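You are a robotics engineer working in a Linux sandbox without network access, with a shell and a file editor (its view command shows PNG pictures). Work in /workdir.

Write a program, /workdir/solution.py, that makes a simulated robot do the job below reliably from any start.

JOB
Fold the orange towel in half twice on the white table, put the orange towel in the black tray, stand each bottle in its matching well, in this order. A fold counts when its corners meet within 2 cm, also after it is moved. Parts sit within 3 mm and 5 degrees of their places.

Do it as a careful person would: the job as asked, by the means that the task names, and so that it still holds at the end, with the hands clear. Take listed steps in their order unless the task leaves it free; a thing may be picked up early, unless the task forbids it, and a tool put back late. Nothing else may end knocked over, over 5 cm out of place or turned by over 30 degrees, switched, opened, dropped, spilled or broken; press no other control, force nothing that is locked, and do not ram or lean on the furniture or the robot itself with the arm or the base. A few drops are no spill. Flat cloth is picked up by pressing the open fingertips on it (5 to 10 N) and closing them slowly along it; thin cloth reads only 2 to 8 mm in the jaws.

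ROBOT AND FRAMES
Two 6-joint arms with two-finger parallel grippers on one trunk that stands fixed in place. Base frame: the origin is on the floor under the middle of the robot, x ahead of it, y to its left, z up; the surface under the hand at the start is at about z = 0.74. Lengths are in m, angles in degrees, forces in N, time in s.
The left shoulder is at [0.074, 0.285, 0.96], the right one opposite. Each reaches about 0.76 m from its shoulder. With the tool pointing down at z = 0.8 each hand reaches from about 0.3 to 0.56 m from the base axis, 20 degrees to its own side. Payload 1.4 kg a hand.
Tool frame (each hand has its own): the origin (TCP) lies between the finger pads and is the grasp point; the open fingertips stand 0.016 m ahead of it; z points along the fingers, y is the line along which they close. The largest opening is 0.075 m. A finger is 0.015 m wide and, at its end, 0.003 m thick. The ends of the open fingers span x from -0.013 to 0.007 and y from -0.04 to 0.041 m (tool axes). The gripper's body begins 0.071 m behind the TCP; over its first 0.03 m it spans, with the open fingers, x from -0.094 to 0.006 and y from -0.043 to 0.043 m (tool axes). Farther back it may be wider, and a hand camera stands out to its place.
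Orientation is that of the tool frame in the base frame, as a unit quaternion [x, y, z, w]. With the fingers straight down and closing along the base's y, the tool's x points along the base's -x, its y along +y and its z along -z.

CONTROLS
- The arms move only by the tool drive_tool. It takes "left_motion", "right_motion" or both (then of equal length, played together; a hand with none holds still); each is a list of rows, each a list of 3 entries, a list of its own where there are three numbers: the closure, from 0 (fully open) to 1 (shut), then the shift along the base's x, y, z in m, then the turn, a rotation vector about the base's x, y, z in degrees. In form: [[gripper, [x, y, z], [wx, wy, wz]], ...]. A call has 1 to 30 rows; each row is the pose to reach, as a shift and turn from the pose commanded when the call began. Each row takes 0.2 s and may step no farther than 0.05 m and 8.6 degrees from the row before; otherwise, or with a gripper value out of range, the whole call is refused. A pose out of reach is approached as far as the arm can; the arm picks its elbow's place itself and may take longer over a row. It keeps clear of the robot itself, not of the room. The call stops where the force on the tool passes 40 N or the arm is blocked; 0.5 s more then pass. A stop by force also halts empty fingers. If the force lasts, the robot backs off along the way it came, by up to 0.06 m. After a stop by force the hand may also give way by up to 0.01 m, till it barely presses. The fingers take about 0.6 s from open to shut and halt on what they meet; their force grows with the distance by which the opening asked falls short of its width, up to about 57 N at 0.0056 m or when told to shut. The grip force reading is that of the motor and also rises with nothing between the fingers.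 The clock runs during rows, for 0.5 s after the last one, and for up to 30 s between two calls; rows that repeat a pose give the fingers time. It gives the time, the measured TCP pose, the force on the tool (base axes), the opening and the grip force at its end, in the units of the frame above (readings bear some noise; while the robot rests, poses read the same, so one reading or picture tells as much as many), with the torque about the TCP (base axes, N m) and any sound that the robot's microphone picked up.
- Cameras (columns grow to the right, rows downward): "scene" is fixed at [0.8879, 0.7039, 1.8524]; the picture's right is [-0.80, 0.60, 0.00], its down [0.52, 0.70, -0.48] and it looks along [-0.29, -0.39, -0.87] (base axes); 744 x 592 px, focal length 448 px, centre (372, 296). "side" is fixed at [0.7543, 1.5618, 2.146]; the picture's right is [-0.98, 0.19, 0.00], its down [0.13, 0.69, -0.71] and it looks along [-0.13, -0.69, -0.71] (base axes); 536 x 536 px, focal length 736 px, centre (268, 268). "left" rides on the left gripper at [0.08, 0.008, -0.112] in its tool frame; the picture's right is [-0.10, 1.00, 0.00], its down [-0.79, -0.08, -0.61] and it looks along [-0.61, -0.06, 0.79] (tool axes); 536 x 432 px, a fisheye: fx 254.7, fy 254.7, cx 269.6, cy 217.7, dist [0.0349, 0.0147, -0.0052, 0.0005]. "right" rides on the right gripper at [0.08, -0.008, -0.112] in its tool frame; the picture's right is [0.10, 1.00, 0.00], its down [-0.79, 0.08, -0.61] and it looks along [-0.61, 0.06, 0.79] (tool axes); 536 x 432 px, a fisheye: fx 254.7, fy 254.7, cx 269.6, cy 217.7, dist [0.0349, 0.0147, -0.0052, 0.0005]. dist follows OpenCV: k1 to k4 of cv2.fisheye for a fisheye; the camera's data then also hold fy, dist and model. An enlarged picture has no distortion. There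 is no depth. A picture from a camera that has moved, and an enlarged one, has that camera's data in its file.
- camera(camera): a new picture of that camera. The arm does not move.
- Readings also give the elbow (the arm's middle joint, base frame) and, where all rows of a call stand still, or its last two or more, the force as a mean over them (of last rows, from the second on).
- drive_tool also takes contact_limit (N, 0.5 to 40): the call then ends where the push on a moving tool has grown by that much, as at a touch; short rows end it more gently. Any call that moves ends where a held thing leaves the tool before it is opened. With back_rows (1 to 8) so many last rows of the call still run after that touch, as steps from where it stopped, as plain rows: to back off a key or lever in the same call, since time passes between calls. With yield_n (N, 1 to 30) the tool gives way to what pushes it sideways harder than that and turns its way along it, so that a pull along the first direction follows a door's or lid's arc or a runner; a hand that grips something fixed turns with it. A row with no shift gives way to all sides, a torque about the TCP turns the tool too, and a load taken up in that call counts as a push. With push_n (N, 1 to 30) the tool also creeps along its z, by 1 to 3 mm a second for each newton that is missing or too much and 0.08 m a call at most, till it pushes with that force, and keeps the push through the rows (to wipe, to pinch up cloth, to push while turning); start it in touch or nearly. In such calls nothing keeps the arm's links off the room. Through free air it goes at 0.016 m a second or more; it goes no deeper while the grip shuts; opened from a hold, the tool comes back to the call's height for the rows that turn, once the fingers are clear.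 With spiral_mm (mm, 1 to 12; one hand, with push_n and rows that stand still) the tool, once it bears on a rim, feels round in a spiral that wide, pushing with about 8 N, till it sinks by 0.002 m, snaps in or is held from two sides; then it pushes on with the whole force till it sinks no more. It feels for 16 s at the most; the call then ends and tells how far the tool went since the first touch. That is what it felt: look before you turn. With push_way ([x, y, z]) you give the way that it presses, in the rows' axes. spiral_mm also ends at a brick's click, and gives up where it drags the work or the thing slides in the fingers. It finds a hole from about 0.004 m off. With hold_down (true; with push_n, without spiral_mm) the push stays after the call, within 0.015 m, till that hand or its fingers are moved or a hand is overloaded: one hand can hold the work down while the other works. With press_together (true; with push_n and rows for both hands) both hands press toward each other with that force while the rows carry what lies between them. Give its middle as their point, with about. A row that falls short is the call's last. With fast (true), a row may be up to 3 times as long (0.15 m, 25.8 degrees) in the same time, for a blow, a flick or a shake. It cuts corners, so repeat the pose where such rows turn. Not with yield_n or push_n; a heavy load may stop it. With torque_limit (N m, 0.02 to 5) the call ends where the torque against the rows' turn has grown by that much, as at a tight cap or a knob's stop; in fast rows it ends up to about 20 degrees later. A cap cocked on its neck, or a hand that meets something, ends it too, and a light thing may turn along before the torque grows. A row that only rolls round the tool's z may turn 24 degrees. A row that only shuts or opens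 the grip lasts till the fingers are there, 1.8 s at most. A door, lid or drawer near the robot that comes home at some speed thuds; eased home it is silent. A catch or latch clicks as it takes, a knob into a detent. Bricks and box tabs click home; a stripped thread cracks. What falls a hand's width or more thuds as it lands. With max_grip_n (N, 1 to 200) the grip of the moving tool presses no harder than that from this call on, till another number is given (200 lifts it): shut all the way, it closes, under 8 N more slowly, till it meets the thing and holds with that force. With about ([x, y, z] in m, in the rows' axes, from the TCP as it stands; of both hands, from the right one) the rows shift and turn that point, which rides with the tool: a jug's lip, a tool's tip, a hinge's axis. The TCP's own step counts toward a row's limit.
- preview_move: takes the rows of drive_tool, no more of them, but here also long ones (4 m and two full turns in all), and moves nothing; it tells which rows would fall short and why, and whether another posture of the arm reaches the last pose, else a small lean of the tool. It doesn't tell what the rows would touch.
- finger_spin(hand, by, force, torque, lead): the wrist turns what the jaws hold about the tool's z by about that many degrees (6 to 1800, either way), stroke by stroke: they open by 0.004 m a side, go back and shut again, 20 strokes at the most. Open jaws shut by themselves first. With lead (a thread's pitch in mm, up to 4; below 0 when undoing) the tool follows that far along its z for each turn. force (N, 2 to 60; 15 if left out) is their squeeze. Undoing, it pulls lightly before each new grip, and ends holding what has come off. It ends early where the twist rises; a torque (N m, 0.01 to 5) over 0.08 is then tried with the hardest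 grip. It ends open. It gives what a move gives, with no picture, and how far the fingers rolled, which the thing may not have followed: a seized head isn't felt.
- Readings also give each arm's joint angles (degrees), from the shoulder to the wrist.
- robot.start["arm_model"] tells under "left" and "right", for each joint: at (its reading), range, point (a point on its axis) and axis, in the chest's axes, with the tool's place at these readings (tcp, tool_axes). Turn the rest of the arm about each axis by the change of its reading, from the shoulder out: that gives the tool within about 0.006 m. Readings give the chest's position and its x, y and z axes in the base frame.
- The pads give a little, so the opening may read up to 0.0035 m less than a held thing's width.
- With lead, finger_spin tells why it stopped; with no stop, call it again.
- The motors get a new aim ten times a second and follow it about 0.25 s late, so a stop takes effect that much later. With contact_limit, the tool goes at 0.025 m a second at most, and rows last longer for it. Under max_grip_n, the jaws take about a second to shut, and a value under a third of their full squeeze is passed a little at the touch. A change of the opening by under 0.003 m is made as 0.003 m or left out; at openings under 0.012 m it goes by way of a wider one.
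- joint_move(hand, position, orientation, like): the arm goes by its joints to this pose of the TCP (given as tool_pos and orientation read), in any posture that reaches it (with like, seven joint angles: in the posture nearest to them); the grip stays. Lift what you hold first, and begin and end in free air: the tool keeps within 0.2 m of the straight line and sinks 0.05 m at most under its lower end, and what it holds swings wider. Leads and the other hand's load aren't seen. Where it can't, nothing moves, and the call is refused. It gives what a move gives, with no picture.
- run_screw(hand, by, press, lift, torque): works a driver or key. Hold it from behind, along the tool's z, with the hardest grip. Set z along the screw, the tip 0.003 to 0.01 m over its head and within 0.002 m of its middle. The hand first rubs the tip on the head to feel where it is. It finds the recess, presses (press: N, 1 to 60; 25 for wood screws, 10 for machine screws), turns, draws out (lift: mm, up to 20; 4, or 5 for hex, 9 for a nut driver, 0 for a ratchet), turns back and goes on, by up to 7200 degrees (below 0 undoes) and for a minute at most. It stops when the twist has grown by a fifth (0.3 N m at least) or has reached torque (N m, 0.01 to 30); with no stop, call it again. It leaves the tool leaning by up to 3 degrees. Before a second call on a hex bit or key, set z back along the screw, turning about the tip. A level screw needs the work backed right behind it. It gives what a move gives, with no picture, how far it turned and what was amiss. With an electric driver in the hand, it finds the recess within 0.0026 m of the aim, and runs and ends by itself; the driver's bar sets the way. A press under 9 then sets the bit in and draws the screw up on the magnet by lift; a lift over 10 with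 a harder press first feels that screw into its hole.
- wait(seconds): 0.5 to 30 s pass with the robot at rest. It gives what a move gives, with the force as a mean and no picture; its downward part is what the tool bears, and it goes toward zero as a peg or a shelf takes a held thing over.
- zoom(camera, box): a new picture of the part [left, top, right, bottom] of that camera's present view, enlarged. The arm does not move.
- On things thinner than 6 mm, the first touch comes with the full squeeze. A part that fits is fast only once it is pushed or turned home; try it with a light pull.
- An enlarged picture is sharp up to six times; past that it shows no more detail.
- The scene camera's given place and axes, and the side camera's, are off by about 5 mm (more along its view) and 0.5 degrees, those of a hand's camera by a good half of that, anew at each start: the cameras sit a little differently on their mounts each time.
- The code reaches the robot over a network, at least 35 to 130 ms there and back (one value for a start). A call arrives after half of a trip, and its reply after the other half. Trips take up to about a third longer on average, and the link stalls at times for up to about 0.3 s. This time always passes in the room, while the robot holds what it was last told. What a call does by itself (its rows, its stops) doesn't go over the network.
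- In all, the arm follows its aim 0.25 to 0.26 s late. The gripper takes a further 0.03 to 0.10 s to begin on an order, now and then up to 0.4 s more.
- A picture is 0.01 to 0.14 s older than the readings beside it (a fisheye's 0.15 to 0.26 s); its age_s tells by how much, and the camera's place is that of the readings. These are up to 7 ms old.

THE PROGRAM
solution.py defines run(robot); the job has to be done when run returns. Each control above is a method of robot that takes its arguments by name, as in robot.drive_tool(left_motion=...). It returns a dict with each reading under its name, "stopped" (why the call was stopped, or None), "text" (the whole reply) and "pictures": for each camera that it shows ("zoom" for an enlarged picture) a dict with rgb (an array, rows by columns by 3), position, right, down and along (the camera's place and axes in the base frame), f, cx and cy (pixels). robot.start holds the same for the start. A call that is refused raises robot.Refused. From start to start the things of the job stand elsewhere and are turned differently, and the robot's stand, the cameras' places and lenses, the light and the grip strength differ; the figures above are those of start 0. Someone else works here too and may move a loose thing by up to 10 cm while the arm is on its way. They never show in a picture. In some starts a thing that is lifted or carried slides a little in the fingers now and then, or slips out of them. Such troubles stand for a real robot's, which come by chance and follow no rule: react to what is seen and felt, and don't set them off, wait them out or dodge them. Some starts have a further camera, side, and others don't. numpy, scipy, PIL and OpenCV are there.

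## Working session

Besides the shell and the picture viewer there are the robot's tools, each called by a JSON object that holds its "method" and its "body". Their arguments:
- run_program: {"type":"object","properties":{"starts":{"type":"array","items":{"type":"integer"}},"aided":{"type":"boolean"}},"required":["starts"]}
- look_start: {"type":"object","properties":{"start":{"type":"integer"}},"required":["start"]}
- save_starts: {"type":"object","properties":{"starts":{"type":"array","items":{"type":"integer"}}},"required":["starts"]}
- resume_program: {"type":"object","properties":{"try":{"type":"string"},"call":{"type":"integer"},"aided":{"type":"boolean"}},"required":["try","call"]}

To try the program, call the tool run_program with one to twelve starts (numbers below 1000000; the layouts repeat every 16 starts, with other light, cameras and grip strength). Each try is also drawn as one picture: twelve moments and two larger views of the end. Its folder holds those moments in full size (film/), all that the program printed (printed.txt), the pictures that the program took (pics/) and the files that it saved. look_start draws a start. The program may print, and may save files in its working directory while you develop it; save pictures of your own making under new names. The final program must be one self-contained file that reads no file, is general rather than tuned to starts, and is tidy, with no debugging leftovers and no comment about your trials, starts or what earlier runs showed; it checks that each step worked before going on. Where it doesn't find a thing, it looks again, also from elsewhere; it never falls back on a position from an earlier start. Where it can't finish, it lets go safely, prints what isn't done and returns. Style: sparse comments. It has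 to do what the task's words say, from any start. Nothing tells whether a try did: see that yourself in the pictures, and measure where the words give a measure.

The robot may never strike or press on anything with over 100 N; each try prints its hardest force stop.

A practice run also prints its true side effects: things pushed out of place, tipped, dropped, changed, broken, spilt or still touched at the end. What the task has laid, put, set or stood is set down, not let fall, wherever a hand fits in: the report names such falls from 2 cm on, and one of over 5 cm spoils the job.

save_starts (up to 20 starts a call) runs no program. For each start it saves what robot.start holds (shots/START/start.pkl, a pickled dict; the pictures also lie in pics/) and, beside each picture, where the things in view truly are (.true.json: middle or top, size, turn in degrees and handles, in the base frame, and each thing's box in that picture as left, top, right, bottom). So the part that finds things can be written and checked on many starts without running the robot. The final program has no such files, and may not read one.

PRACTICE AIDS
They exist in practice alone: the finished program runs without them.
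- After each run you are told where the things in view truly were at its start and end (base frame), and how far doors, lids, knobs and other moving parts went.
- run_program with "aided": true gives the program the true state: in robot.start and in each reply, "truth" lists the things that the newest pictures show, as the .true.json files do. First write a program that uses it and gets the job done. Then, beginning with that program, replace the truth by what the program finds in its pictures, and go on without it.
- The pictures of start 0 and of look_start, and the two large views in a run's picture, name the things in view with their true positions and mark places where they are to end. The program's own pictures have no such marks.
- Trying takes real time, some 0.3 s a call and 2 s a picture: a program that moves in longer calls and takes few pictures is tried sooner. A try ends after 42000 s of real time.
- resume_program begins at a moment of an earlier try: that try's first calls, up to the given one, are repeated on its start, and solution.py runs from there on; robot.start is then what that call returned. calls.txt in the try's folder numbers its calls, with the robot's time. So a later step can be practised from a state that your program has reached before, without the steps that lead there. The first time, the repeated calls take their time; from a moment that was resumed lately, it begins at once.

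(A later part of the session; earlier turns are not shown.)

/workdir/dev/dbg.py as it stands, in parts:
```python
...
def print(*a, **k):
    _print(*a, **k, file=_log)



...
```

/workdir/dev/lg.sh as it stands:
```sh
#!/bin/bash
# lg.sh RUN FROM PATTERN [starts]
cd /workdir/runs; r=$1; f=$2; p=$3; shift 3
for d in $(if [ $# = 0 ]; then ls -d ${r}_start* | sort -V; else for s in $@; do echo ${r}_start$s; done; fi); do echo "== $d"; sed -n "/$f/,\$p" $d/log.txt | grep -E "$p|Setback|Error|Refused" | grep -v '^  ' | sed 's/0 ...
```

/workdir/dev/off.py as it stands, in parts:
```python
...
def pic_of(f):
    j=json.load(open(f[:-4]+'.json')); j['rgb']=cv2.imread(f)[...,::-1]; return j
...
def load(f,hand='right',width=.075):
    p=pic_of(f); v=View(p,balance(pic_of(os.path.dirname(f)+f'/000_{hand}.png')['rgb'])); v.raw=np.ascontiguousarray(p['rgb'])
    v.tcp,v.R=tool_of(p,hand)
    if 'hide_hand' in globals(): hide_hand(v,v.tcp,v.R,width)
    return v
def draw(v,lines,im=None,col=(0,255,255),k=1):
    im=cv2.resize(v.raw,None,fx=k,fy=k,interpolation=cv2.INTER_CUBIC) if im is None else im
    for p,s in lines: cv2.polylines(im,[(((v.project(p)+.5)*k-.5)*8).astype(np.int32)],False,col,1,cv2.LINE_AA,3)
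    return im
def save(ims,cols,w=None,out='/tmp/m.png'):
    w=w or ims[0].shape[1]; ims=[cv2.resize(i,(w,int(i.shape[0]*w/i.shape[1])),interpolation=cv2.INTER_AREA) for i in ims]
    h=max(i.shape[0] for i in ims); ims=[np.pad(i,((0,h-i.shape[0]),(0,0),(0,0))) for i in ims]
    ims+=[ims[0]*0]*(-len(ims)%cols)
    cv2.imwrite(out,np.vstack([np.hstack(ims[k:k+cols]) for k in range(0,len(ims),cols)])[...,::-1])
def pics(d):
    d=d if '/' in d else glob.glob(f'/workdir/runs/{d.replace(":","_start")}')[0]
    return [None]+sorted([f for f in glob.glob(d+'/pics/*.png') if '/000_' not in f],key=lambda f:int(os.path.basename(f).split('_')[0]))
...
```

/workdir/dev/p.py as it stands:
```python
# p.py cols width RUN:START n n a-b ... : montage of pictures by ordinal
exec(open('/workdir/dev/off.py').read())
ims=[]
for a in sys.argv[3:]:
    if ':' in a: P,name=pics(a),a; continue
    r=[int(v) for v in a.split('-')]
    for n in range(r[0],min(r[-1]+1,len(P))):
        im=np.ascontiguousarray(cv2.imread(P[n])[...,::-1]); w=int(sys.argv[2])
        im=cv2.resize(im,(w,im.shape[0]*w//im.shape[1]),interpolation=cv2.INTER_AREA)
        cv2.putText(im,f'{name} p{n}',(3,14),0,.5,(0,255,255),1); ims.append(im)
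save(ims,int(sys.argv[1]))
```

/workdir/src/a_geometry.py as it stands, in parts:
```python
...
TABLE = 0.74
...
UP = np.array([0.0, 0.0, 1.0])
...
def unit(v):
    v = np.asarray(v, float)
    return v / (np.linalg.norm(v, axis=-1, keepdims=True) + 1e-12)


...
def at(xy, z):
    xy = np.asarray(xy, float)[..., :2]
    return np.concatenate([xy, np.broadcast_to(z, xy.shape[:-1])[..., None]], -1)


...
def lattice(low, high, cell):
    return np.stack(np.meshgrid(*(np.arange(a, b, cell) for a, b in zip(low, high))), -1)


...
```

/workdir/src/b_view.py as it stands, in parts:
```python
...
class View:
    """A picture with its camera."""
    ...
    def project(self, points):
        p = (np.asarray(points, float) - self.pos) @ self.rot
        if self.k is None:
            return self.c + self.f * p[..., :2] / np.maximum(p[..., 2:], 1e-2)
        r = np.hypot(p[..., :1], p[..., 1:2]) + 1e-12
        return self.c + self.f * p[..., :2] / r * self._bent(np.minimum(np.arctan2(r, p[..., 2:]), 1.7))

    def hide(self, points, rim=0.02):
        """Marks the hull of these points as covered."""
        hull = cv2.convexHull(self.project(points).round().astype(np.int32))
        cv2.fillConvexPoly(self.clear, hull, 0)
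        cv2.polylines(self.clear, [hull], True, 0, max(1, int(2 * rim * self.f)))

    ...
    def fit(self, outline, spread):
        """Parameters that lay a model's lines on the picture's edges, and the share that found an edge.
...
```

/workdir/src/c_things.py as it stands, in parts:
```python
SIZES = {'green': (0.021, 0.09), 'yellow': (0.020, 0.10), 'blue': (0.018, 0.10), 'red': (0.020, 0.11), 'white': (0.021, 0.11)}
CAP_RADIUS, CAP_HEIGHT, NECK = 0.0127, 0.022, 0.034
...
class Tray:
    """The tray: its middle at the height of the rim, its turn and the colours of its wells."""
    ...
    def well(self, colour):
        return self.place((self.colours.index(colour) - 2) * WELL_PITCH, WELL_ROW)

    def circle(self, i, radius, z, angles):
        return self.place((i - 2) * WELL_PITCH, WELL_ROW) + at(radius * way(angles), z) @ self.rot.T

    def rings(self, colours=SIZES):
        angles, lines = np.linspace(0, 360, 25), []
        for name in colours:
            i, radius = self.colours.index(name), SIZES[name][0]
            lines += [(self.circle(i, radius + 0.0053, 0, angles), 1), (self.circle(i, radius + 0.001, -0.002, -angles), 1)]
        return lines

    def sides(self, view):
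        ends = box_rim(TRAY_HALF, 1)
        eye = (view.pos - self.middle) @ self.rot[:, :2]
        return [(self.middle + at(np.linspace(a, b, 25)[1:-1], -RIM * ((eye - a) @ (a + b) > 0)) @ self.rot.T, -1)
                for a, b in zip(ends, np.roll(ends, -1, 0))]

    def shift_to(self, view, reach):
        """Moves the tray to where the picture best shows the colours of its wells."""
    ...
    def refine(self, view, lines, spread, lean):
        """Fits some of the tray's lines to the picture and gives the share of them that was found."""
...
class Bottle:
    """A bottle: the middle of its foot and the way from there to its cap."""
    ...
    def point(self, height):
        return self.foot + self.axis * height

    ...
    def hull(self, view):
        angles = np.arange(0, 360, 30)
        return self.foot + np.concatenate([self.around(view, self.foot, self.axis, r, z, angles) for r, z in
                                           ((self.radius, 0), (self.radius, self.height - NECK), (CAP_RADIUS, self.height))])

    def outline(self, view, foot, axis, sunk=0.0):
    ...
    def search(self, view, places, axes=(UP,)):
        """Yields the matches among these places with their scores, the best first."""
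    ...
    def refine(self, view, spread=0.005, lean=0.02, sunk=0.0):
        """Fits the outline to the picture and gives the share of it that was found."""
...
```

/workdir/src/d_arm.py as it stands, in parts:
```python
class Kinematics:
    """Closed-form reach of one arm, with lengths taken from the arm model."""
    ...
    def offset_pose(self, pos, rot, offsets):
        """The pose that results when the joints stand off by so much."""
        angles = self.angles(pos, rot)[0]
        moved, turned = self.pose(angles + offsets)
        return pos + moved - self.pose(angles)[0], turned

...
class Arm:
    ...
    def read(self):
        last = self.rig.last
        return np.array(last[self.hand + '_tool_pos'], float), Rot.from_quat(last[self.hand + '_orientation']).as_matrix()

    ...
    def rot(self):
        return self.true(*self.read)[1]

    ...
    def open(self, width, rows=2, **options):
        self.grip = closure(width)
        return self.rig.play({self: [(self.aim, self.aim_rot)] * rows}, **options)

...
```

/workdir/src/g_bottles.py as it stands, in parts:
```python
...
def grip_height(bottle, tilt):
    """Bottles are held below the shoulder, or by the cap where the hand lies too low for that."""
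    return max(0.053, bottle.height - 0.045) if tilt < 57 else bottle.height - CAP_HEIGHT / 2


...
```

{"method": "run_program", "body": {"starts": [0,14], "aided": true}}

```text
start 0: the program ran to its end; ended at 217 s after 166 calls; force stops 0; side effects: none; picture: runs/041_start0/film.png
truly, at the start (base frame, m): orange towel middle [0.423, 0.229, 0.76], its own corners [[0.398, 0.278, 0.743], [0.293, 0.218, 0.743], [0.557, 0.095, 0.746], [0.434, 0.325, 0.747]], 35% lying open; white table top [0.55, 0.065, 0.74], turned -90.0 degrees; black tray top [0.37, -0.158, 0.744], turned -90.0 degrees; glaze bottle middle [0.266, -0.332, 0.795], turned 4.0 degrees; polish bottle middle [0.383, -0.345, 0.795], turned -53.0 degrees; sealant bottle middle [0.661, -0.224, 0.79], turned -32.0 degrees; compound bottle middle [0.274, -0.435, 0.79], turned 103.0 degrees; wax bottle middle [0.682, -0.352, 0.785], turned -171.0 degrees; black tray middle [0.37, -0.125, 0.755], turned -90.0 degrees
truly, at the end (base frame, m): orange towel middle [0.423, 0.229, 0.76], its own corners [[0.398, 0.278, 0.743], [0.293, 0.218, 0.743], [0.557, 0.095, 0.746], [0.434, 0.325, 0.747]], 35% lying open; white table top [0.55, 0.065, 0.74], turned -90.0 degrees; black tray top [0.37, -0.158, 0.744], turned -90.0 degrees; glaze bottle middle [0.478, -0.006, 0.799], turned 81.0 degrees; polish bottle middle [0.423, -0.006, 0.799], turned -12.0 degrees; sealant bottle middle [0.371, -0.005, 0.794], turned 4.0 degrees; compound bottle middle [0.316, -0.005, 0.794], turned 135.0 degrees; wax bottle middle [0.262, -0.005, 0.789], turned -112.0 degrees; black tray middle [0.37, -0.125, 0.755], turned -90.0 degrees

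start 14: the program ran to its end; ended at 168 s after 153 calls; force stops 0; side effects: pk polish is still touched; picture: runs/041_start14/film.png
truly, at the start (base frame, m): orange towel middle [0.505, 0.301, 0.761], its own corners [[0.462, 0.36, 0.743], [0.394, 0.252, 0.743], [0.676, 0.253, 0.745], [0.519, 0.42, 0.744]], 30% lying open; white table top [0.65, 0.115, 0.74], turned -90.0 degrees; black tray top [0.47, -0.108, 0.744], turned -90.0 degrees; glaze bottle middle [0.437, -0.388, 0.795], turned -154.0 degrees; polish bottle middle [0.514, -0.387, 0.795], turned -126.0 degrees; sealant bottle middle [0.534, -0.306, 0.79], turned -42.0 degrees; compound bottle middle [0.339, -0.334, 0.79], turned 60.0 degrees; wax bottle middle [0.788, -0.207, 0.785], turned 98.0 degrees; black tray middle [0.47, -0.075, 0.755], turned -90.0 degrees
truly, at the end (base frame, m): orange towel middle [0.505, 0.301, 0.761], its own corners [[0.462, 0.36, 0.743], [0.394, 0.252, 0.743], [0.676, 0.253, 0.745], [0.519, 0.42, 0.744]], 30% lying open; white table top [0.65, 0.115, 0.74], turned -90.0 degrees; black tray top [0.47, -0.108, 0.744], turned -90.0 degrees; glaze bottle middle [0.578, 0.045, 0.799], turned -115.0 degrees; polish bottle middle [0.517, 0.041, 0.83], turned -99.0 degrees; sealant bottle middle [0.534, -0.306, 0.79], turned -42.0 degrees; compound bottle middle [0.339, -0.334, 0.79], turned 60.0 degrees; wax bottle middle [0.788, -0.207, 0.785], turned 98.0 degrees; black tray middle [0.47, -0.075, 0.755], turned -90.0 degrees
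```

```bash
cd /workdir && W=120 dev/lg.sh 041 'tray' 'offsets|spot|plan|hover|straddle|route|sight|sunk|seat|lower|call'
```

```text
== 041_start0
[36 p11] offsets [-1.6  0.4 -0.9  0.3 -2.6 -5. ] [ 0.2 -0.4 -0.1 -0.8  0.3  2.1] [ 374.6 -129.6] -.0291 .4617
[39 p12] spot green 1.4040 1.0000 foot [ 675.2 -358.   739.2] err [-7.3 -5.9 -0.8]
[39 p12] spot yellow 1.8961 1.0000 foot [ 273.6 -444.4  738. ] err [-0.6 -9.1 -2. ]
[39 p12] spot blue 1.8041 1.0000 foot [ 656.3 -230.7  738. ] err [-4.8 -6.7 -2. ]
[39 p12] spot red 1.7400 1.0000 foot [ 381.  -352.6  739.8] err [-2.3 -7.  -0.2]
[39 p12] spot white 1.8216 1.0000 foot [ 262.  -339.4  740.7] err [-3.3 -7.   0.7]
[39 p12] plan blue True .0156 .0156 ((6.6234 35.0000) (42.5949 35.0000))
[42 p13] spot blue 2.0000 1.0000 foot [ 669.  -234.1  740.7] err [ 8.4 -9.6  0.7]
[42 p13] hover blue [-14.    3.3  -0.7] [.0073 .0108 .9999] [-0.6  0.6 -4.2]
[45 p14] straddle .9565 [ 0.  -2.6  3. ] [0.007  .0051 1.    ]
[48 p15] straddle .9375 [-0.5 -1.2  1.7] [.0025 0.008  1.    ]
[49 p15] route .0181
[53 p16] sight .9848 [  7.2  50.7 -34.2] [-4.2 -4. ] true [  9.  51. -36.] 1
[57 p18] sight .9821 [  0.8  -1.5 -17.6] [ .4229 -.0929] true [  6.   3. -17.] 5
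[61 p20] sight .9812 [ -0.2   0.8 -14.1] [.6082 .0773] true [  5.   5. -13.] 5
[63 p20] sunk .0098 [ 1.8  1.  -9.8] [0.3 0.8 0.1]
[64 p20] seat .0268 [0.1 0.8 3.6]
[66 p20] plan red True .0160 .0159 ((-9.2966 15.0000) (28.1515 15.0000))
[69 p21] spot red 1.8860 1.0000 foot [ 386.9 -353.5  739.9] err [ 3.7 -8.1 -0.2]
[69 p21] hover red [-5.9  0.9  0.1] [-.0032  .0069  1.    ] [-.2185 -.5528 -1.0763]
[72 p22] straddle 1.0000 [-.2225  .0744  .8148] [-.0059  0.01    .9999]
[73 p22] route .0189
[77 p23] sight 1.0000 [ -1.5  47.6 -45.9] [-.0923 -.9958] true [ -1.4  46.  -44. ] 2
[81 p25] sight .9160 [  2.8  -3.5 -14.4] [.1154 0.61  ] true [  3.6  -4.  -15. ] 1
[85 p27] sight .9806 [  0.1   0.6 -11.4] [-.2154  .3198] true [  0.6   1.  -13. ] 1
[87 p27] sunk .0108 [  0.8   0.7 -10.8] [-0.2 -0.2  0.1]
[88 p27] seat .0275 [ 0.3 -0.4 -0.1]
[90 p27] plan white True .0155 .0159 ((-51.0372 15.0000) (24.4392 15.0000))
[93 p28] spot white 1.9000 .9677 foot [ 265.8 -339.4  742.4] err [ 0.2 -6.7  2.4]
[93 p28] hover white [-3.7 -0.  -2.4] [.0073 .0134 .9999] [-0.8 -0.  -2.4]
[96 p29] straddle .9787 [ 2.  -0.1  1.9] [-.0008  .0207  .9998]
[97 p29] route .0178
[101 p30] sight .9512 [ -2.6  46.8 -37.3] [-1.7 -1.4] true [ -0.8  47.  -40. ] 1
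[105 p32] sight .8857 [  4.6  -2.  -10.2] [-.3662 -0.163 ] true [  7.2  -1.  -14. ] 1
[109 p34] sight .9710 [ -0.5  -2.1 -17.2] [-0.201   .1434] true [  2.2  -1.  -21. ] 1
[113 p36] sight .9688 [  0.8  -0.4 -10. ] [-.4957 -.0946] true [  3.2   1.  -15. ] 1
[115 p36] sunk .0070 [ 0.7 -0.5 -7. ] [-0.6  0.6 -1. ]
[116 p36] seat .0289 [ 4.1  2.8 -0.4]
[118 p36] plan green True .0155 .0155 ((-5.3816 4.0000) (54.3524 4.0000))
[121 p37] spot green 1.9167 1.0000 foot [ 686.9 -365.4  741.9] err [  4.3 -12.6   1.9]
[121 p37] hover green [-12.2   7.5  -1.9] [-.0142  .0173  .9997] [-0.1 -0.  -3.9]
[124 p38] straddle .9630 [-.5689 -.8678 -.2868] [-.0045  .0153  .9999]
[125 p38] route .0146
[129 p39] sight .9859 [  5.5  59.6 -43.2] [-1.  -2.9] true [  5.8  59.  -42. ] 2
[133 p41] sight 1.0000 [ -1.2  -3.4 -17.3] [.9666 .1803] true [  1.8  -0.  -18. ] 1
[137 p43] sight 1.0000 [ -2.8   0.3 -13.8] [.8299 .3497] true [  0.8   4.  -15. ] 1
[141 p45] sight 1.0000 [  1.1  -0.7 -13.7] [.7358 .5524] true [  4.8   3.  -15. ] 1
[143 p45] sunk .0094 [ 1.3  2.  -9.4] [1.  0.9 0.6]
[144 p45] seat .0270 [ 0.  -0.1  1.2]
[146 p45] plan yellow True .0160 .0155 ((-34.0008 15.0000) (-2.0637 15.0000))
[149 p46] spot yellow 1.9940 1.0000 foot [ 274.2 -442.9  741.4] err [ 0.2 -7.5  1.4]
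[149 p46] hover yellow [-.9749 -1.0755 -1.3948] [-.0002  .0088  1.    ] [-1.6  0.6 -2.3]
[152 p47] straddle 1.0000 [ 1.9 -0.6  2.2] [-0.007   .0127  .9999]
[153 p47] route .0171
[157 p48] sight .9712 [  0.6  45.2 -46.3] [ 0.  -1.6] true [  0.4  44.  -43. ] 2
[161 p50] sight 1.0000 [ -0.    1.4 -13.1] [ .5179 -.2397] true [  1.4   1.  -12. ] 1
[163 p50] sunk .0106 [  0.    1.2 -10.6] [ 1.3 -0.1 -1.4]
[164 p50] seat .0259 [-0.5  0.5  0.2]
== 041_start14
[36 p11] offsets [-0.8  0.9 -1.9 -2.2 -0.7 -5.7] [ 1.4286  .6531 -1.3617 -.5634  .3602 -.0092] [490.5 -74.3] .4159 .5992
[39 p12] spot green 1.5488 1.0000 foot [ 807.6 -210.2  738.9] err [19.1 -2.7 -1.1]
[39 p12] spot yellow 1.9503 1.0000 foot [ 361.3 -341.4  735.7] err [22.1 -7.2 -4.3]
[39 p12] spot blue 1.5059 1.0000 foot [ 557.1 -311.3  739. ] err [22.8 -5.5 -1.1]
[39 p12] spot red 1.3266 .8710 foot [ 536.8 -396.4  737.9] err [23.2 -8.8 -2.1]
[39 p12] spot white 1.4167 .5968 foot [323.4 -73.3 738.2] err [-114.1  314.6   -1.8]
[39 p12] spot white 1.3762 .9500 foot [ 457.4 -395.9  739.9] err [20.3 -7.3 -0.2]
[39 p12] plan white True .0153 .0154 ((-3.5716 45.0000) (32.7664 45.0000))
[42 p13] spot red 1.0000 1.0000 foot [ 540.8 -397.   739.9] err [27.4 -9.9 -0.1]
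[42 p13] spot white 1.3518 1.0000 foot [ 457.  -398.9  743.8] err [ 18.6 -10.2   3.8]
[42 p13] hover white [ 0.4  3.  -3.8] [-.0258  .0124  .9996] [-1.2417  .3971 -1.0585]
[45 p14] straddle .9512 [ 2.1 -0.2 -1.3] [-.0181  .0087  .9998]
[46 p14] route .0065
[50 p15] sight 1.0000 [  7.7  45.4 -29.3] [-4.1 -1.7] true [  6.2  44.  -28. ] 2
[54 p17] sight 1.0000 [  1.3  -3.7 -12.8] [ .2296 -1.0136] true [  4.2  -3.  -13. ] 2
[58 p19] sight .9754 [ -0.8  -1.6 -10. ] [ .5027 -1.214 ] true [  3.2   0.  -11. ] 2
[62 p21] sight .9528 [ -1.3   0.7 -13.9] [ 1.2371 -1.0466] true [  3.2   3.  -15. ] 2
[64 p21] sunk .0054 [ 2.3  0.6 -5.4] [ 1.   0.7 -0.2]
[69 p23] sight 1.0000 [ -4.2  -3.2 -24.6] [1.2962 0.951 ] true [  1.2   1.  -27. ] 2
[73 p25] sight .9756 [  2.2   1.4 -12.5] [.9162 .4758] true [  7.2   5.  -15. ] 2
[77 p27] sight 1.0000 [ -2.   -1.7 -20. ] [1.4742 1.0979] true [  3.2   3.  -22. ] 3
[81 p29] sight .9512 [  1.    1.3 -10.8] [1.409  .6361] true [  6.2   5.  -13. ] 2
[84 p29] sunk .0074 [ 2.7  2.1 -7.4] [ 0.  -0.1 -0.7]
[85 p29] seat .0275 [-2.4 -1.3 -1. ]
[87 p29] plan red True .0156 .0154 ((-11.4084 35.0000) (15.5349 35.0000))
[90 p30] spot blue 1.9169 1.0000 foot [ 556.5 -313.5  737.8] err [22.7 -7.2 -2.2]
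[90 p30] spot red 1.9173 1.0000 foot [ 535.9 -396.7  739.6] err [21.3 -9.6 -0.4]
[90 p30] hover red [ 4.8 -0.3  0.2] [-.0109  .0026  .9999] [ 0.   0.2 -2.3]
[93 p31] straddle 1.0000 [-0.1 -1.5 -0.2] [-.0183  .0073  .9998]
[94 p31] route .0071
[98 p32] sight .9928 [  2.8  50.8 -51.6] [-1.4606 -1.0207] true [  1.6  48.  -48. ] 2
[102 p34] sight .9915 [ 0.9 -2.2 -6.7] [-.1996 -.3521] true [ 2.6 -3.  -7. ] 1
[106 p36] sight 1.0000 [ 1.3 -0.6 -7.3] [-.7712 -.7713] true [ 2.6 -1.  -8. ] 1
[108 p36] sunk .0063 [ 1.2  0.6 -6.3] [-0.6 -0.2  0.1]
[113 p38] sight 1.0000 [ -2.3  -1.2 -19.6] [-0.043   .2178] true [  0.6   0.  -22. ] 0
[117 p40] sight .9754 [  0.4   0.9 -13.1] [-.2004 -.2138] true [  3.6   1.  -15. ] 0
[119 p40] sunk .0055 [ 1.2 -0.  -5.5] [0.9 1.2 0.1]
[124 p42] sight 1.0000 [ -0.2   0.6 -18.5] [-.2627  .2085] true [  3.6   2.  -21. ] 0
[126 p42] sunk .0052 [ 1.3  0.1 -5.2] [-0.5 -0.3 -0.1]
[131 p44] sight 1.0000 [  0.5  -3.3 -20.1] [.4186 .1639] true [  5.6  -2.  -23. ] 1
[135 p46] sight .9754 [  0.5   0.6 -12.9] [.1997 .0682] true [  4.6   2.  -15. ] 1
[137 p46] sunk .0039 [ 1.9  0.7 -3.9] [-0.5  0.6 -2. ]
[142 p48] sight 1.0000 [ -2.4  -0.5 -22.9] [.0031 .2179] true [  2.6   1.  -26. ] 1
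[146 p50] sight .9750 [ -0.5   2.  -12.7] [-.3195  .2053] true [  3.6   3.  -15. ] 1
[150 p52] sight 1.0000 [ -0.5  -1.2 -15.7] [-.1272  .1483] true [  4.6   0.  -18. ] 1
[152 p52] sunk .0064 [ 2.1  1.2 -6.4] [ 0.5 -0.5  1.2]
[153 p52] crash Traceback (most recent call last):
<run_path>.Setback: the red bottle would not go into its well
```

```bash
cd /workdir && python3 dev/p.py 3 520 041:0 15 20 27 36 45 50
```

```text
(no output)
```

View /tmp/m.png

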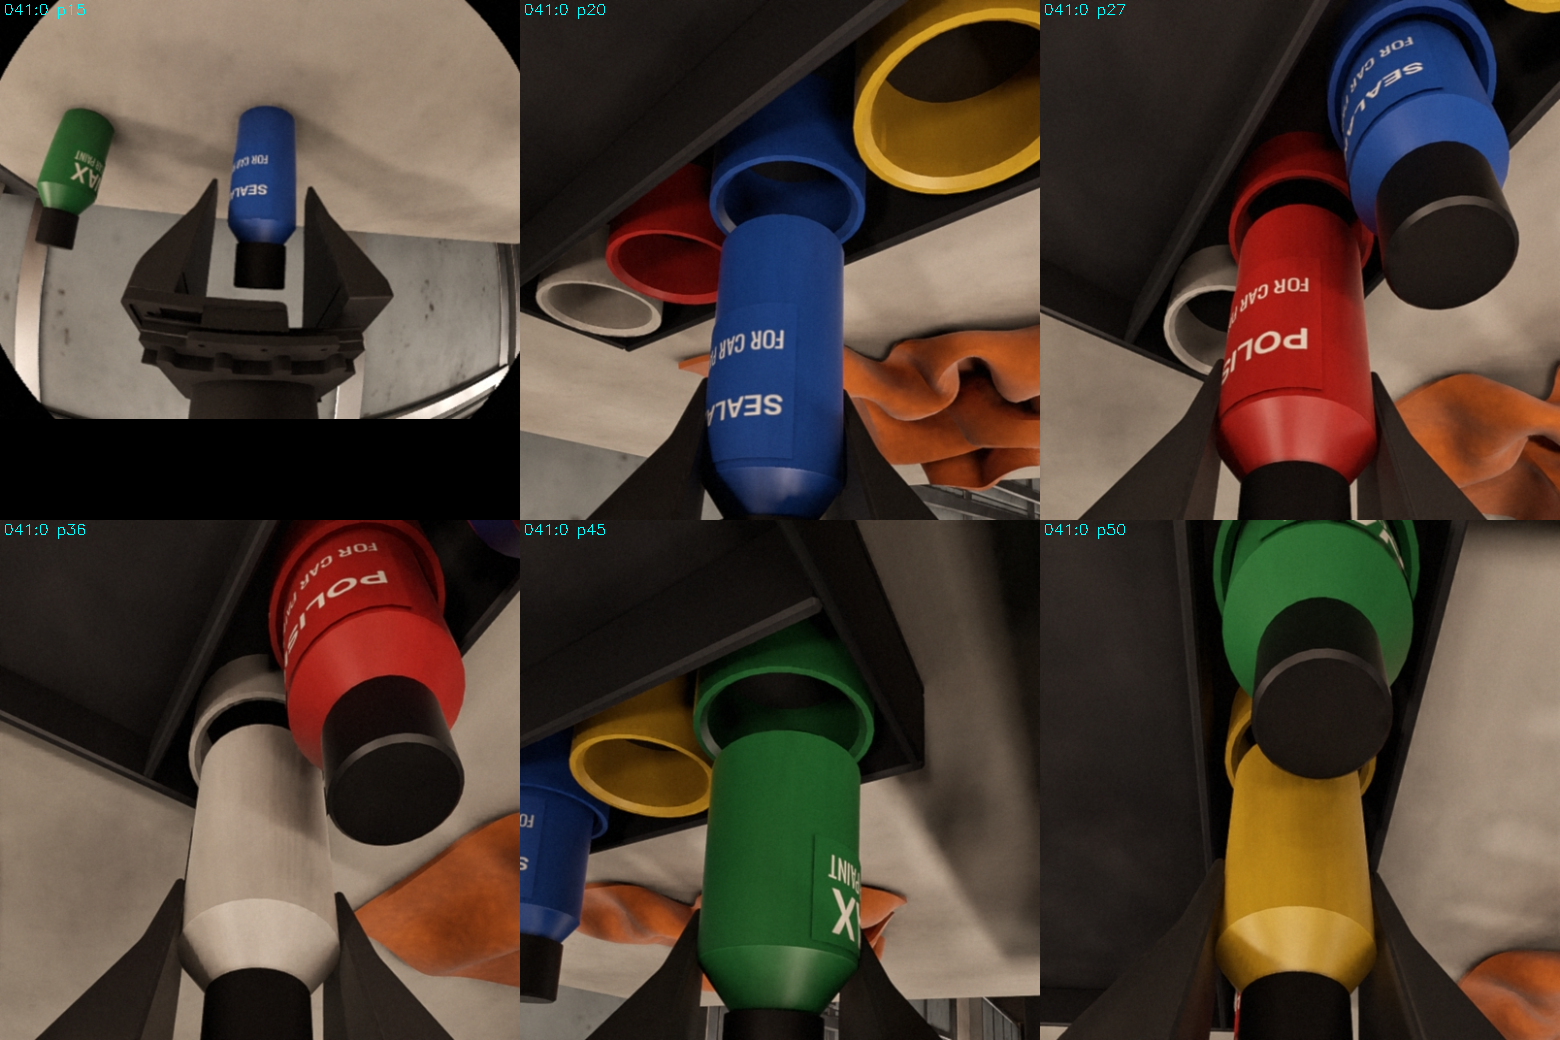

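```bash
cd /workdir && cat >> dev/off.py <<'E'
def calibrated(f,s,hand='right',width=.075):
    """A saved picture as a View in the calibrated frame."""
    v=load(f,hand,width); arms,tray=pickle.load(open(f'/workdir/dev/starts/{s}_cal.pkl','rb')); st=pickle.load(open(f'/workdir/dev/starts/{s}.pkl','rb'))
    k=Kinematics(st['arm_model'][hand],np.array([0,0,.96])); p,R=k.offset_pose(v.tcp,v.R,arms[hand][0])
    v.pos,v.rot,v.tcp,v.R=p+R@((v.pos-v.tcp)@v.R+arms[hand][1]),R@v.R.T@v.rot,p,R
    v.tray=Tray(tray['middle'],0); vars(v.tray).update(tray)
    return v
E
cat > dev/t_shape.py <<'E'
exec(open('/workdir/dev/off.py').read())
L=[(0,'blue',(13,14,15)),(0,'red',(21,22)),(0,'white',(28,29)),(0,'green',(37,38)),(0,'yellow',(46,47)),(14,'white',(13,14)),(14,'red',(30,31))]
ims=[]
for s,c,ns in L:
    P=pics(f'041:{s}')
    for n in ns:
        v=calibrated(P[n],s,width=2*SIZES[c][0]+.018)
        b=next(Bottle(c).search(v,at(lattice(v.tcp[:2]-.03,v.tcp[:2]+.03,.003),TABLE)))[1]
        b.refine(v,.006); b.refine(v,.003); r0=b.radius
        def out(x):
            global CAP_RADIUS,CAP_HEIGHT,NECK
            b.radius=r0+x[5]; CAP_RADIUS=.0127+x[6]; CAP_HEIGHT=.022+x[7]; NECK=.034+x[8]
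            return b.outline(v,b.foot+x[:3],unit(UP+[x[3],x[4],0]))
        x,f=v.fit(out,[.004,.004,.004,.01,.01,.0005,.0007,.001,.001])
        print(s,c,n,f'{f:.2f} z {1000*(b.foot[2]+x[2]-TABLE):.1f} lean',np.degrees(x[3:5]).round(1),'dr,dcap,dcaph,dneck',(1000*x[5:]).round(2))
        if n==ns[-1] and s==0:
            u=v.project(b.point(.055)).astype(int)*4; im=draw(v,out(x),k=4); ims.append(im[max(0,u[1]-430):u[1]+430,u[0]-190:u[0]+190])
        out(np.zeros(9))
save(ims,5,300)
E
python3 dev/t_shape.py
```

```text
0 blue 13 1.00 z 1.4 lean [-0.   0.2] dr,dcap,dcaph,dneck [ 0.01 -0.02  0.05 -0.18]
0 blue 14 0.96 z 4.0 lean [-0.1  0.2] dr,dcap,dcaph,dneck [ 0.12 -0.03 -0.12  0.37]
0 blue 15 0.98 z 4.9 lean [-0.   0.3] dr,dcap,dcaph,dneck [-0.04 -0.02  0.48 -0.6 ]
0 red 21 1.00 z -0.1 lean [-0.1  0.2] dr,dcap,dcaph,dneck [ 0.09 -0.17 -0.24  0.41]
0 red 22 1.00 z 1.4 lean [-0.   0.3] dr,dcap,dcaph,dneck [-0.02  0.01 -0.27  0.41]
0 white 28 0.97 z 1.9 lean [0.2 0.4] dr,dcap,dcaph,dneck [ 0.18 -0.27 -0.2   0.41]
0 white 29 1.00 z 1.7 lean [0.2 0.5] dr,dcap,dcaph,dneck [ 0.22 -0.14 -0.38  0.93]
0 green 37 1.00 z 1.7 lean [-0.2  0.5] dr,dcap,dcaph,dneck [-0.   -0.02 -0.23  1.08]
0 green 38 0.98 z 3.4 lean [-0.1  0.4] dr,dcap,dcaph,dneck [-0.14 -0.01 -0.24  1.07]
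0 yellow 46 1.00 z 0.9 lean [-0.   0.3] dr,dcap,dcaph,dneck [-0.02 -0.1  -0.2   0.32]
0 yellow 47 1.00 z 1.6 lean [-0.   0.3] dr,dcap,dcaph,dneck [ 0.05  0.02 -0.23  0.56]
14 white 13 0.96 z 0.9 lean [-0.2  0.4] dr,dcap,dcaph,dneck [ 0.28 -0.24 -0.44  0.67]
14 white 14 1.00 z 0.4 lean [-0.1  0.4] dr,dcap,dcaph,dneck [ 0.37 -0.13  0.1   0.5 ]
14 red 30 1.00 z -0.9 lean [-0.1  0.1] dr,dcap,dcaph,dneck [ 0.1  -0.08 -0.16  0.42]
14 red 31 1.00 z -0.6 lean [-0.1  0.2] dr,dcap,dcaph,dneck [ 0.08 -0.04 -0.3   0.49]
```

View /tmp/m.png

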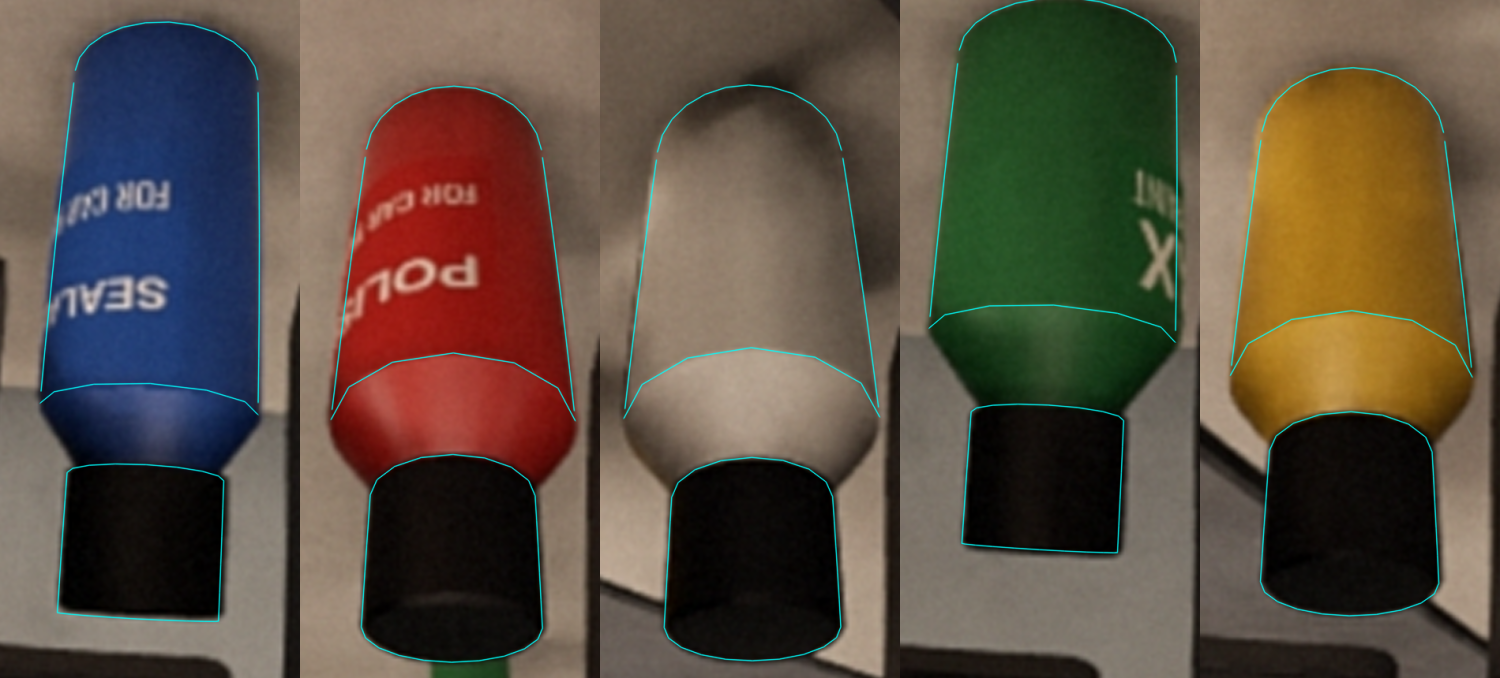

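```bash
cd /workdir && cat > dev/t_ring.py <<'E'
exec(open('/workdir/dev/off.py').read())
L=[(0,'blue',20,35,(5,5,-13)),(0,'red',27,15,(.6,1,-13)),(0,'white',36,15,(3.2,1,-15)),(0,'green',45,40,(4.8,3,-15)),(14,'white',21,45,(3.2,3,-15)),(14,'white',29,45,(6.2,5,-13)),(14,'red',40,35,(3.6,1,-15))]
ims=[]
for s,c,n,tilt,true in L:
    v=calibrated(pics(f'041:{s}')[n],s,width=2*SIZES[c][0]); t=v.tray; masked=v.clear.copy(); v.clear[2:-2,2:-2]=1
    b=Bottle(c,v.tcp-UP*grip_height(Bottle(c),tilt)); [b.refine(v,sp,le) for sp,le in ((.005,.06),(.002,.03),(.001,.02))]
    v.clear=masked; v.hide(b.hull(v),.006); t.shift_to(v,.02)
    for sp in (.004,.002): t.refine(v,t.rings()+t.rings([c])*2,sp,.012)
    # free radii of the own ring
    i=t.colours.index(c); r=SIZES[c][0]; A=np.linspace(0,360,49)
    x,f=v.fit(lambda x:[(t.circle(i,r+.0053+x[0],x[2],A),1),(t.circle(i,r+.001+x[1],-.002+x[2],-A),1)],[.0005,.0005,.0003])
    print(s,c,'step',(1000*(t.well(c)-b.foot)).round(1),'true',true,'axis',np.degrees(b.axis[:2]).round(1),'tray',np.degrees(t.rot[:2,2]).round(1),'z %.1f'%(1000*(t.well(c)[2]-.77)),'ring',(1000*x).round(2))
    if n in (20,45,29): ims.append(draw(v,t.rings()+b.outline(v,b.foot,b.axis),k=1))
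print(v.raw.shape); save(ims,3,640)
E
python3 dev/t_ring.py
```

```text
0 blue step [ -0.9  -0.3 -14.2] true (5, 5, -13) axis [-4.1 -3.5] tray [-0.4 -0.1] z 5.8 ring [-0.2  -0.1  -0.05]
0 red step [ -0.3   0.3 -10.5] true (0.6, 1, -13) axis [ 0.5 -0.2] tray [ 0.1 -0.1] z 7.4 ring [-0.04 -0.05 -0.  ]
0 white step [  0.5  -0.3 -10.3] true (3.2, 1, -15) axis [-0.4 -0.6] tray [-0.6  0.4] z 9.4 ring [-0.14 -0.17  0.11]
0 green step [  1.1  -0.9 -14.7] true (4.8, 3, -15) axis [-2.6 -3.9] tray [-0.4 -0.2] z 6.4 ring [-0.39 -0.12 -0.05]
14 white step [ -1.2   0.6 -14.3] true (3.2, 3, -15) axis [-2.4 -0.2] tray [-0.8 -0.2] z 5.9 ring [-0.13 -0.08  0.07]
14 white step [  4.8   4.6 -13.9] true (6.2, 5, -13) axis [0.1 0.8] tray [-1.3 -0.7] z 5.5 ring [-0.09 -0.06  0.13]
14 red step [  0.4   0.7 -13.1] true (3.6, 1, -15) axis [ 0.3 -0.1] tray [-0.1 -0. ] z 5.8 ring [-0.13 -0.21  0.07]
(536, 536, 3)
```

View /tmp/m.png

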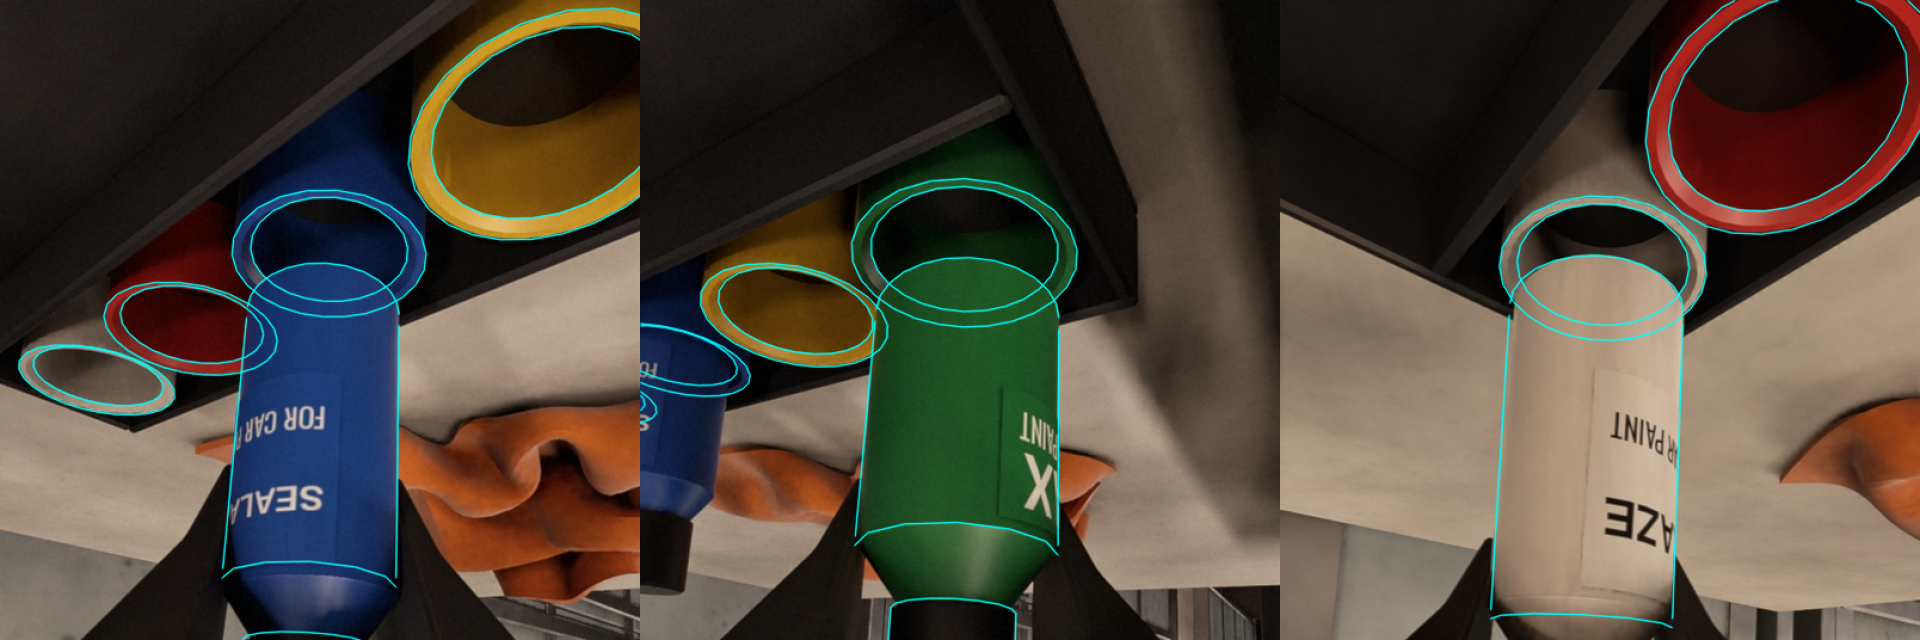

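```bash
cd /workdir && cat > dev/t_ring2.py <<'E'
exec(open('/workdir/dev/off.py').read())
L=[(0,'blue',16,35,(9,51,-36),1,''),(0,'blue',19,35,(5,5,-13),5,''),(0,'red',26,15,(.6,1,-13),1,'blue'),(0,'white',35,15,(3.2,1,-15),1,'blue red'),(0,'green',44,40,(4.8,3,-15),1,'blue red white'),(0,'yellow',49,15,(1.4,1,-12),1,'blue red white green'),(14,'white',20,45,(3.2,3,-15),2,''),(14,'white',28,45,(6.2,5,-13),2,''),(14,'red',39,35,(3.6,1,-15),0,'white')]
for s,c,n,tilt,true,tt,oth in L:
    v=calibrated(pics(f'041:{s}')[n],s,width=2*SIZES[c][0]); t=v.tray; masked=v.clear.copy(); v.clear=View(pic_of(pics(f'041:{s}')[n]),1).clear
    O=[Bottle(o,t.well(o)-UP*.026) for o in oth.split()]
    for o in O: v.hide(o.hull(v),.01)
    b=Bottle(c,v.tcp-UP*grip_height(Bottle(c),tilt)); f=[b.refine(v,sp,le) for sp,le in ((.005,.06),(.002,.03))]
    v.clear=masked
    for o in O+[b]: v.hide(o.hull(v),.006)
    t.shift_to(v,.02)
    g=[t.refine(v,t.rings()+t.sides(v),sp,.012) for sp in (.004,.002)]
    print(s,c,'step',(1000*(t.well(c)-b.point(b.height/2)*[1,1,0]-b.foot*UP)).round(1),'true',true,'axis',np.degrees(b.axis[:2]).round(1),tt,'tray',np.degrees(t.rot[:2,2]).round(1),'z %.1f'%(1000*(t.well(c)[2]-.77)),np.round([f[-1],g[-1]],2))
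E
python3 dev/t_ring2.py
```

```text
0 blue step [  5.8  48.9 -35.4] true (9, 51, -36) axis [1.9 2.7] 1 tray [-0.3  0.1] z 4.9 [0.98 0.97]
0 blue step [  1.9   1.9 -14.9] true (5, 5, -13) axis [-2.7 -1.1] 5 tray [-0.3 -0. ] z 5.2 [0.98 0.95]
0 red step [ -0.7   0.8 -12.3] true (0.6, 1, -13) axis [ 0.9 -0. ] 1 tray [-0.2 -0.1] z 5.3 [1.   0.94]
0 white step [  4.    0.3 -16.1] true (3.2, 1, -15) axis [-0.7 -0.7] 1 tray [-0.1 -0.1] z 3.7 [0.95 0.86]
0 green step [ 12.6   9.2 -24. ] true (4.8, 3, -15) axis [-0.1 -0.1] 1 tray [-1.5 -0.7] z -3.5 [0.98 0.74]
0 yellow step [  0.3   1.4 -14. ] true (1.4, 1, -12) axis [ 0.6 -0.9] 1 tray [ 0.1 -0.3] z 3.6 [1.   0.94]
14 white step [  1.9   2.1 -17.3] true (3.2, 3, -15) axis [-0.9  0.3] 2 tray [-0.7 -0. ] z 3.5 [0.95 1.  ]
14 white step [  4.7   4.7 -14.7] true (6.2, 5, -13) axis [-0.1 -0.7] 2 tray [-0.8 -0. ] z 3.7 [0.97 0.99]
14 red step [  2.9   1.8 -16.8] true (3.6, 1, -15) axis [ 0.5 -0. ] 0 tray [-0.4  0.1] z 2.8 [1.   0.95]
```

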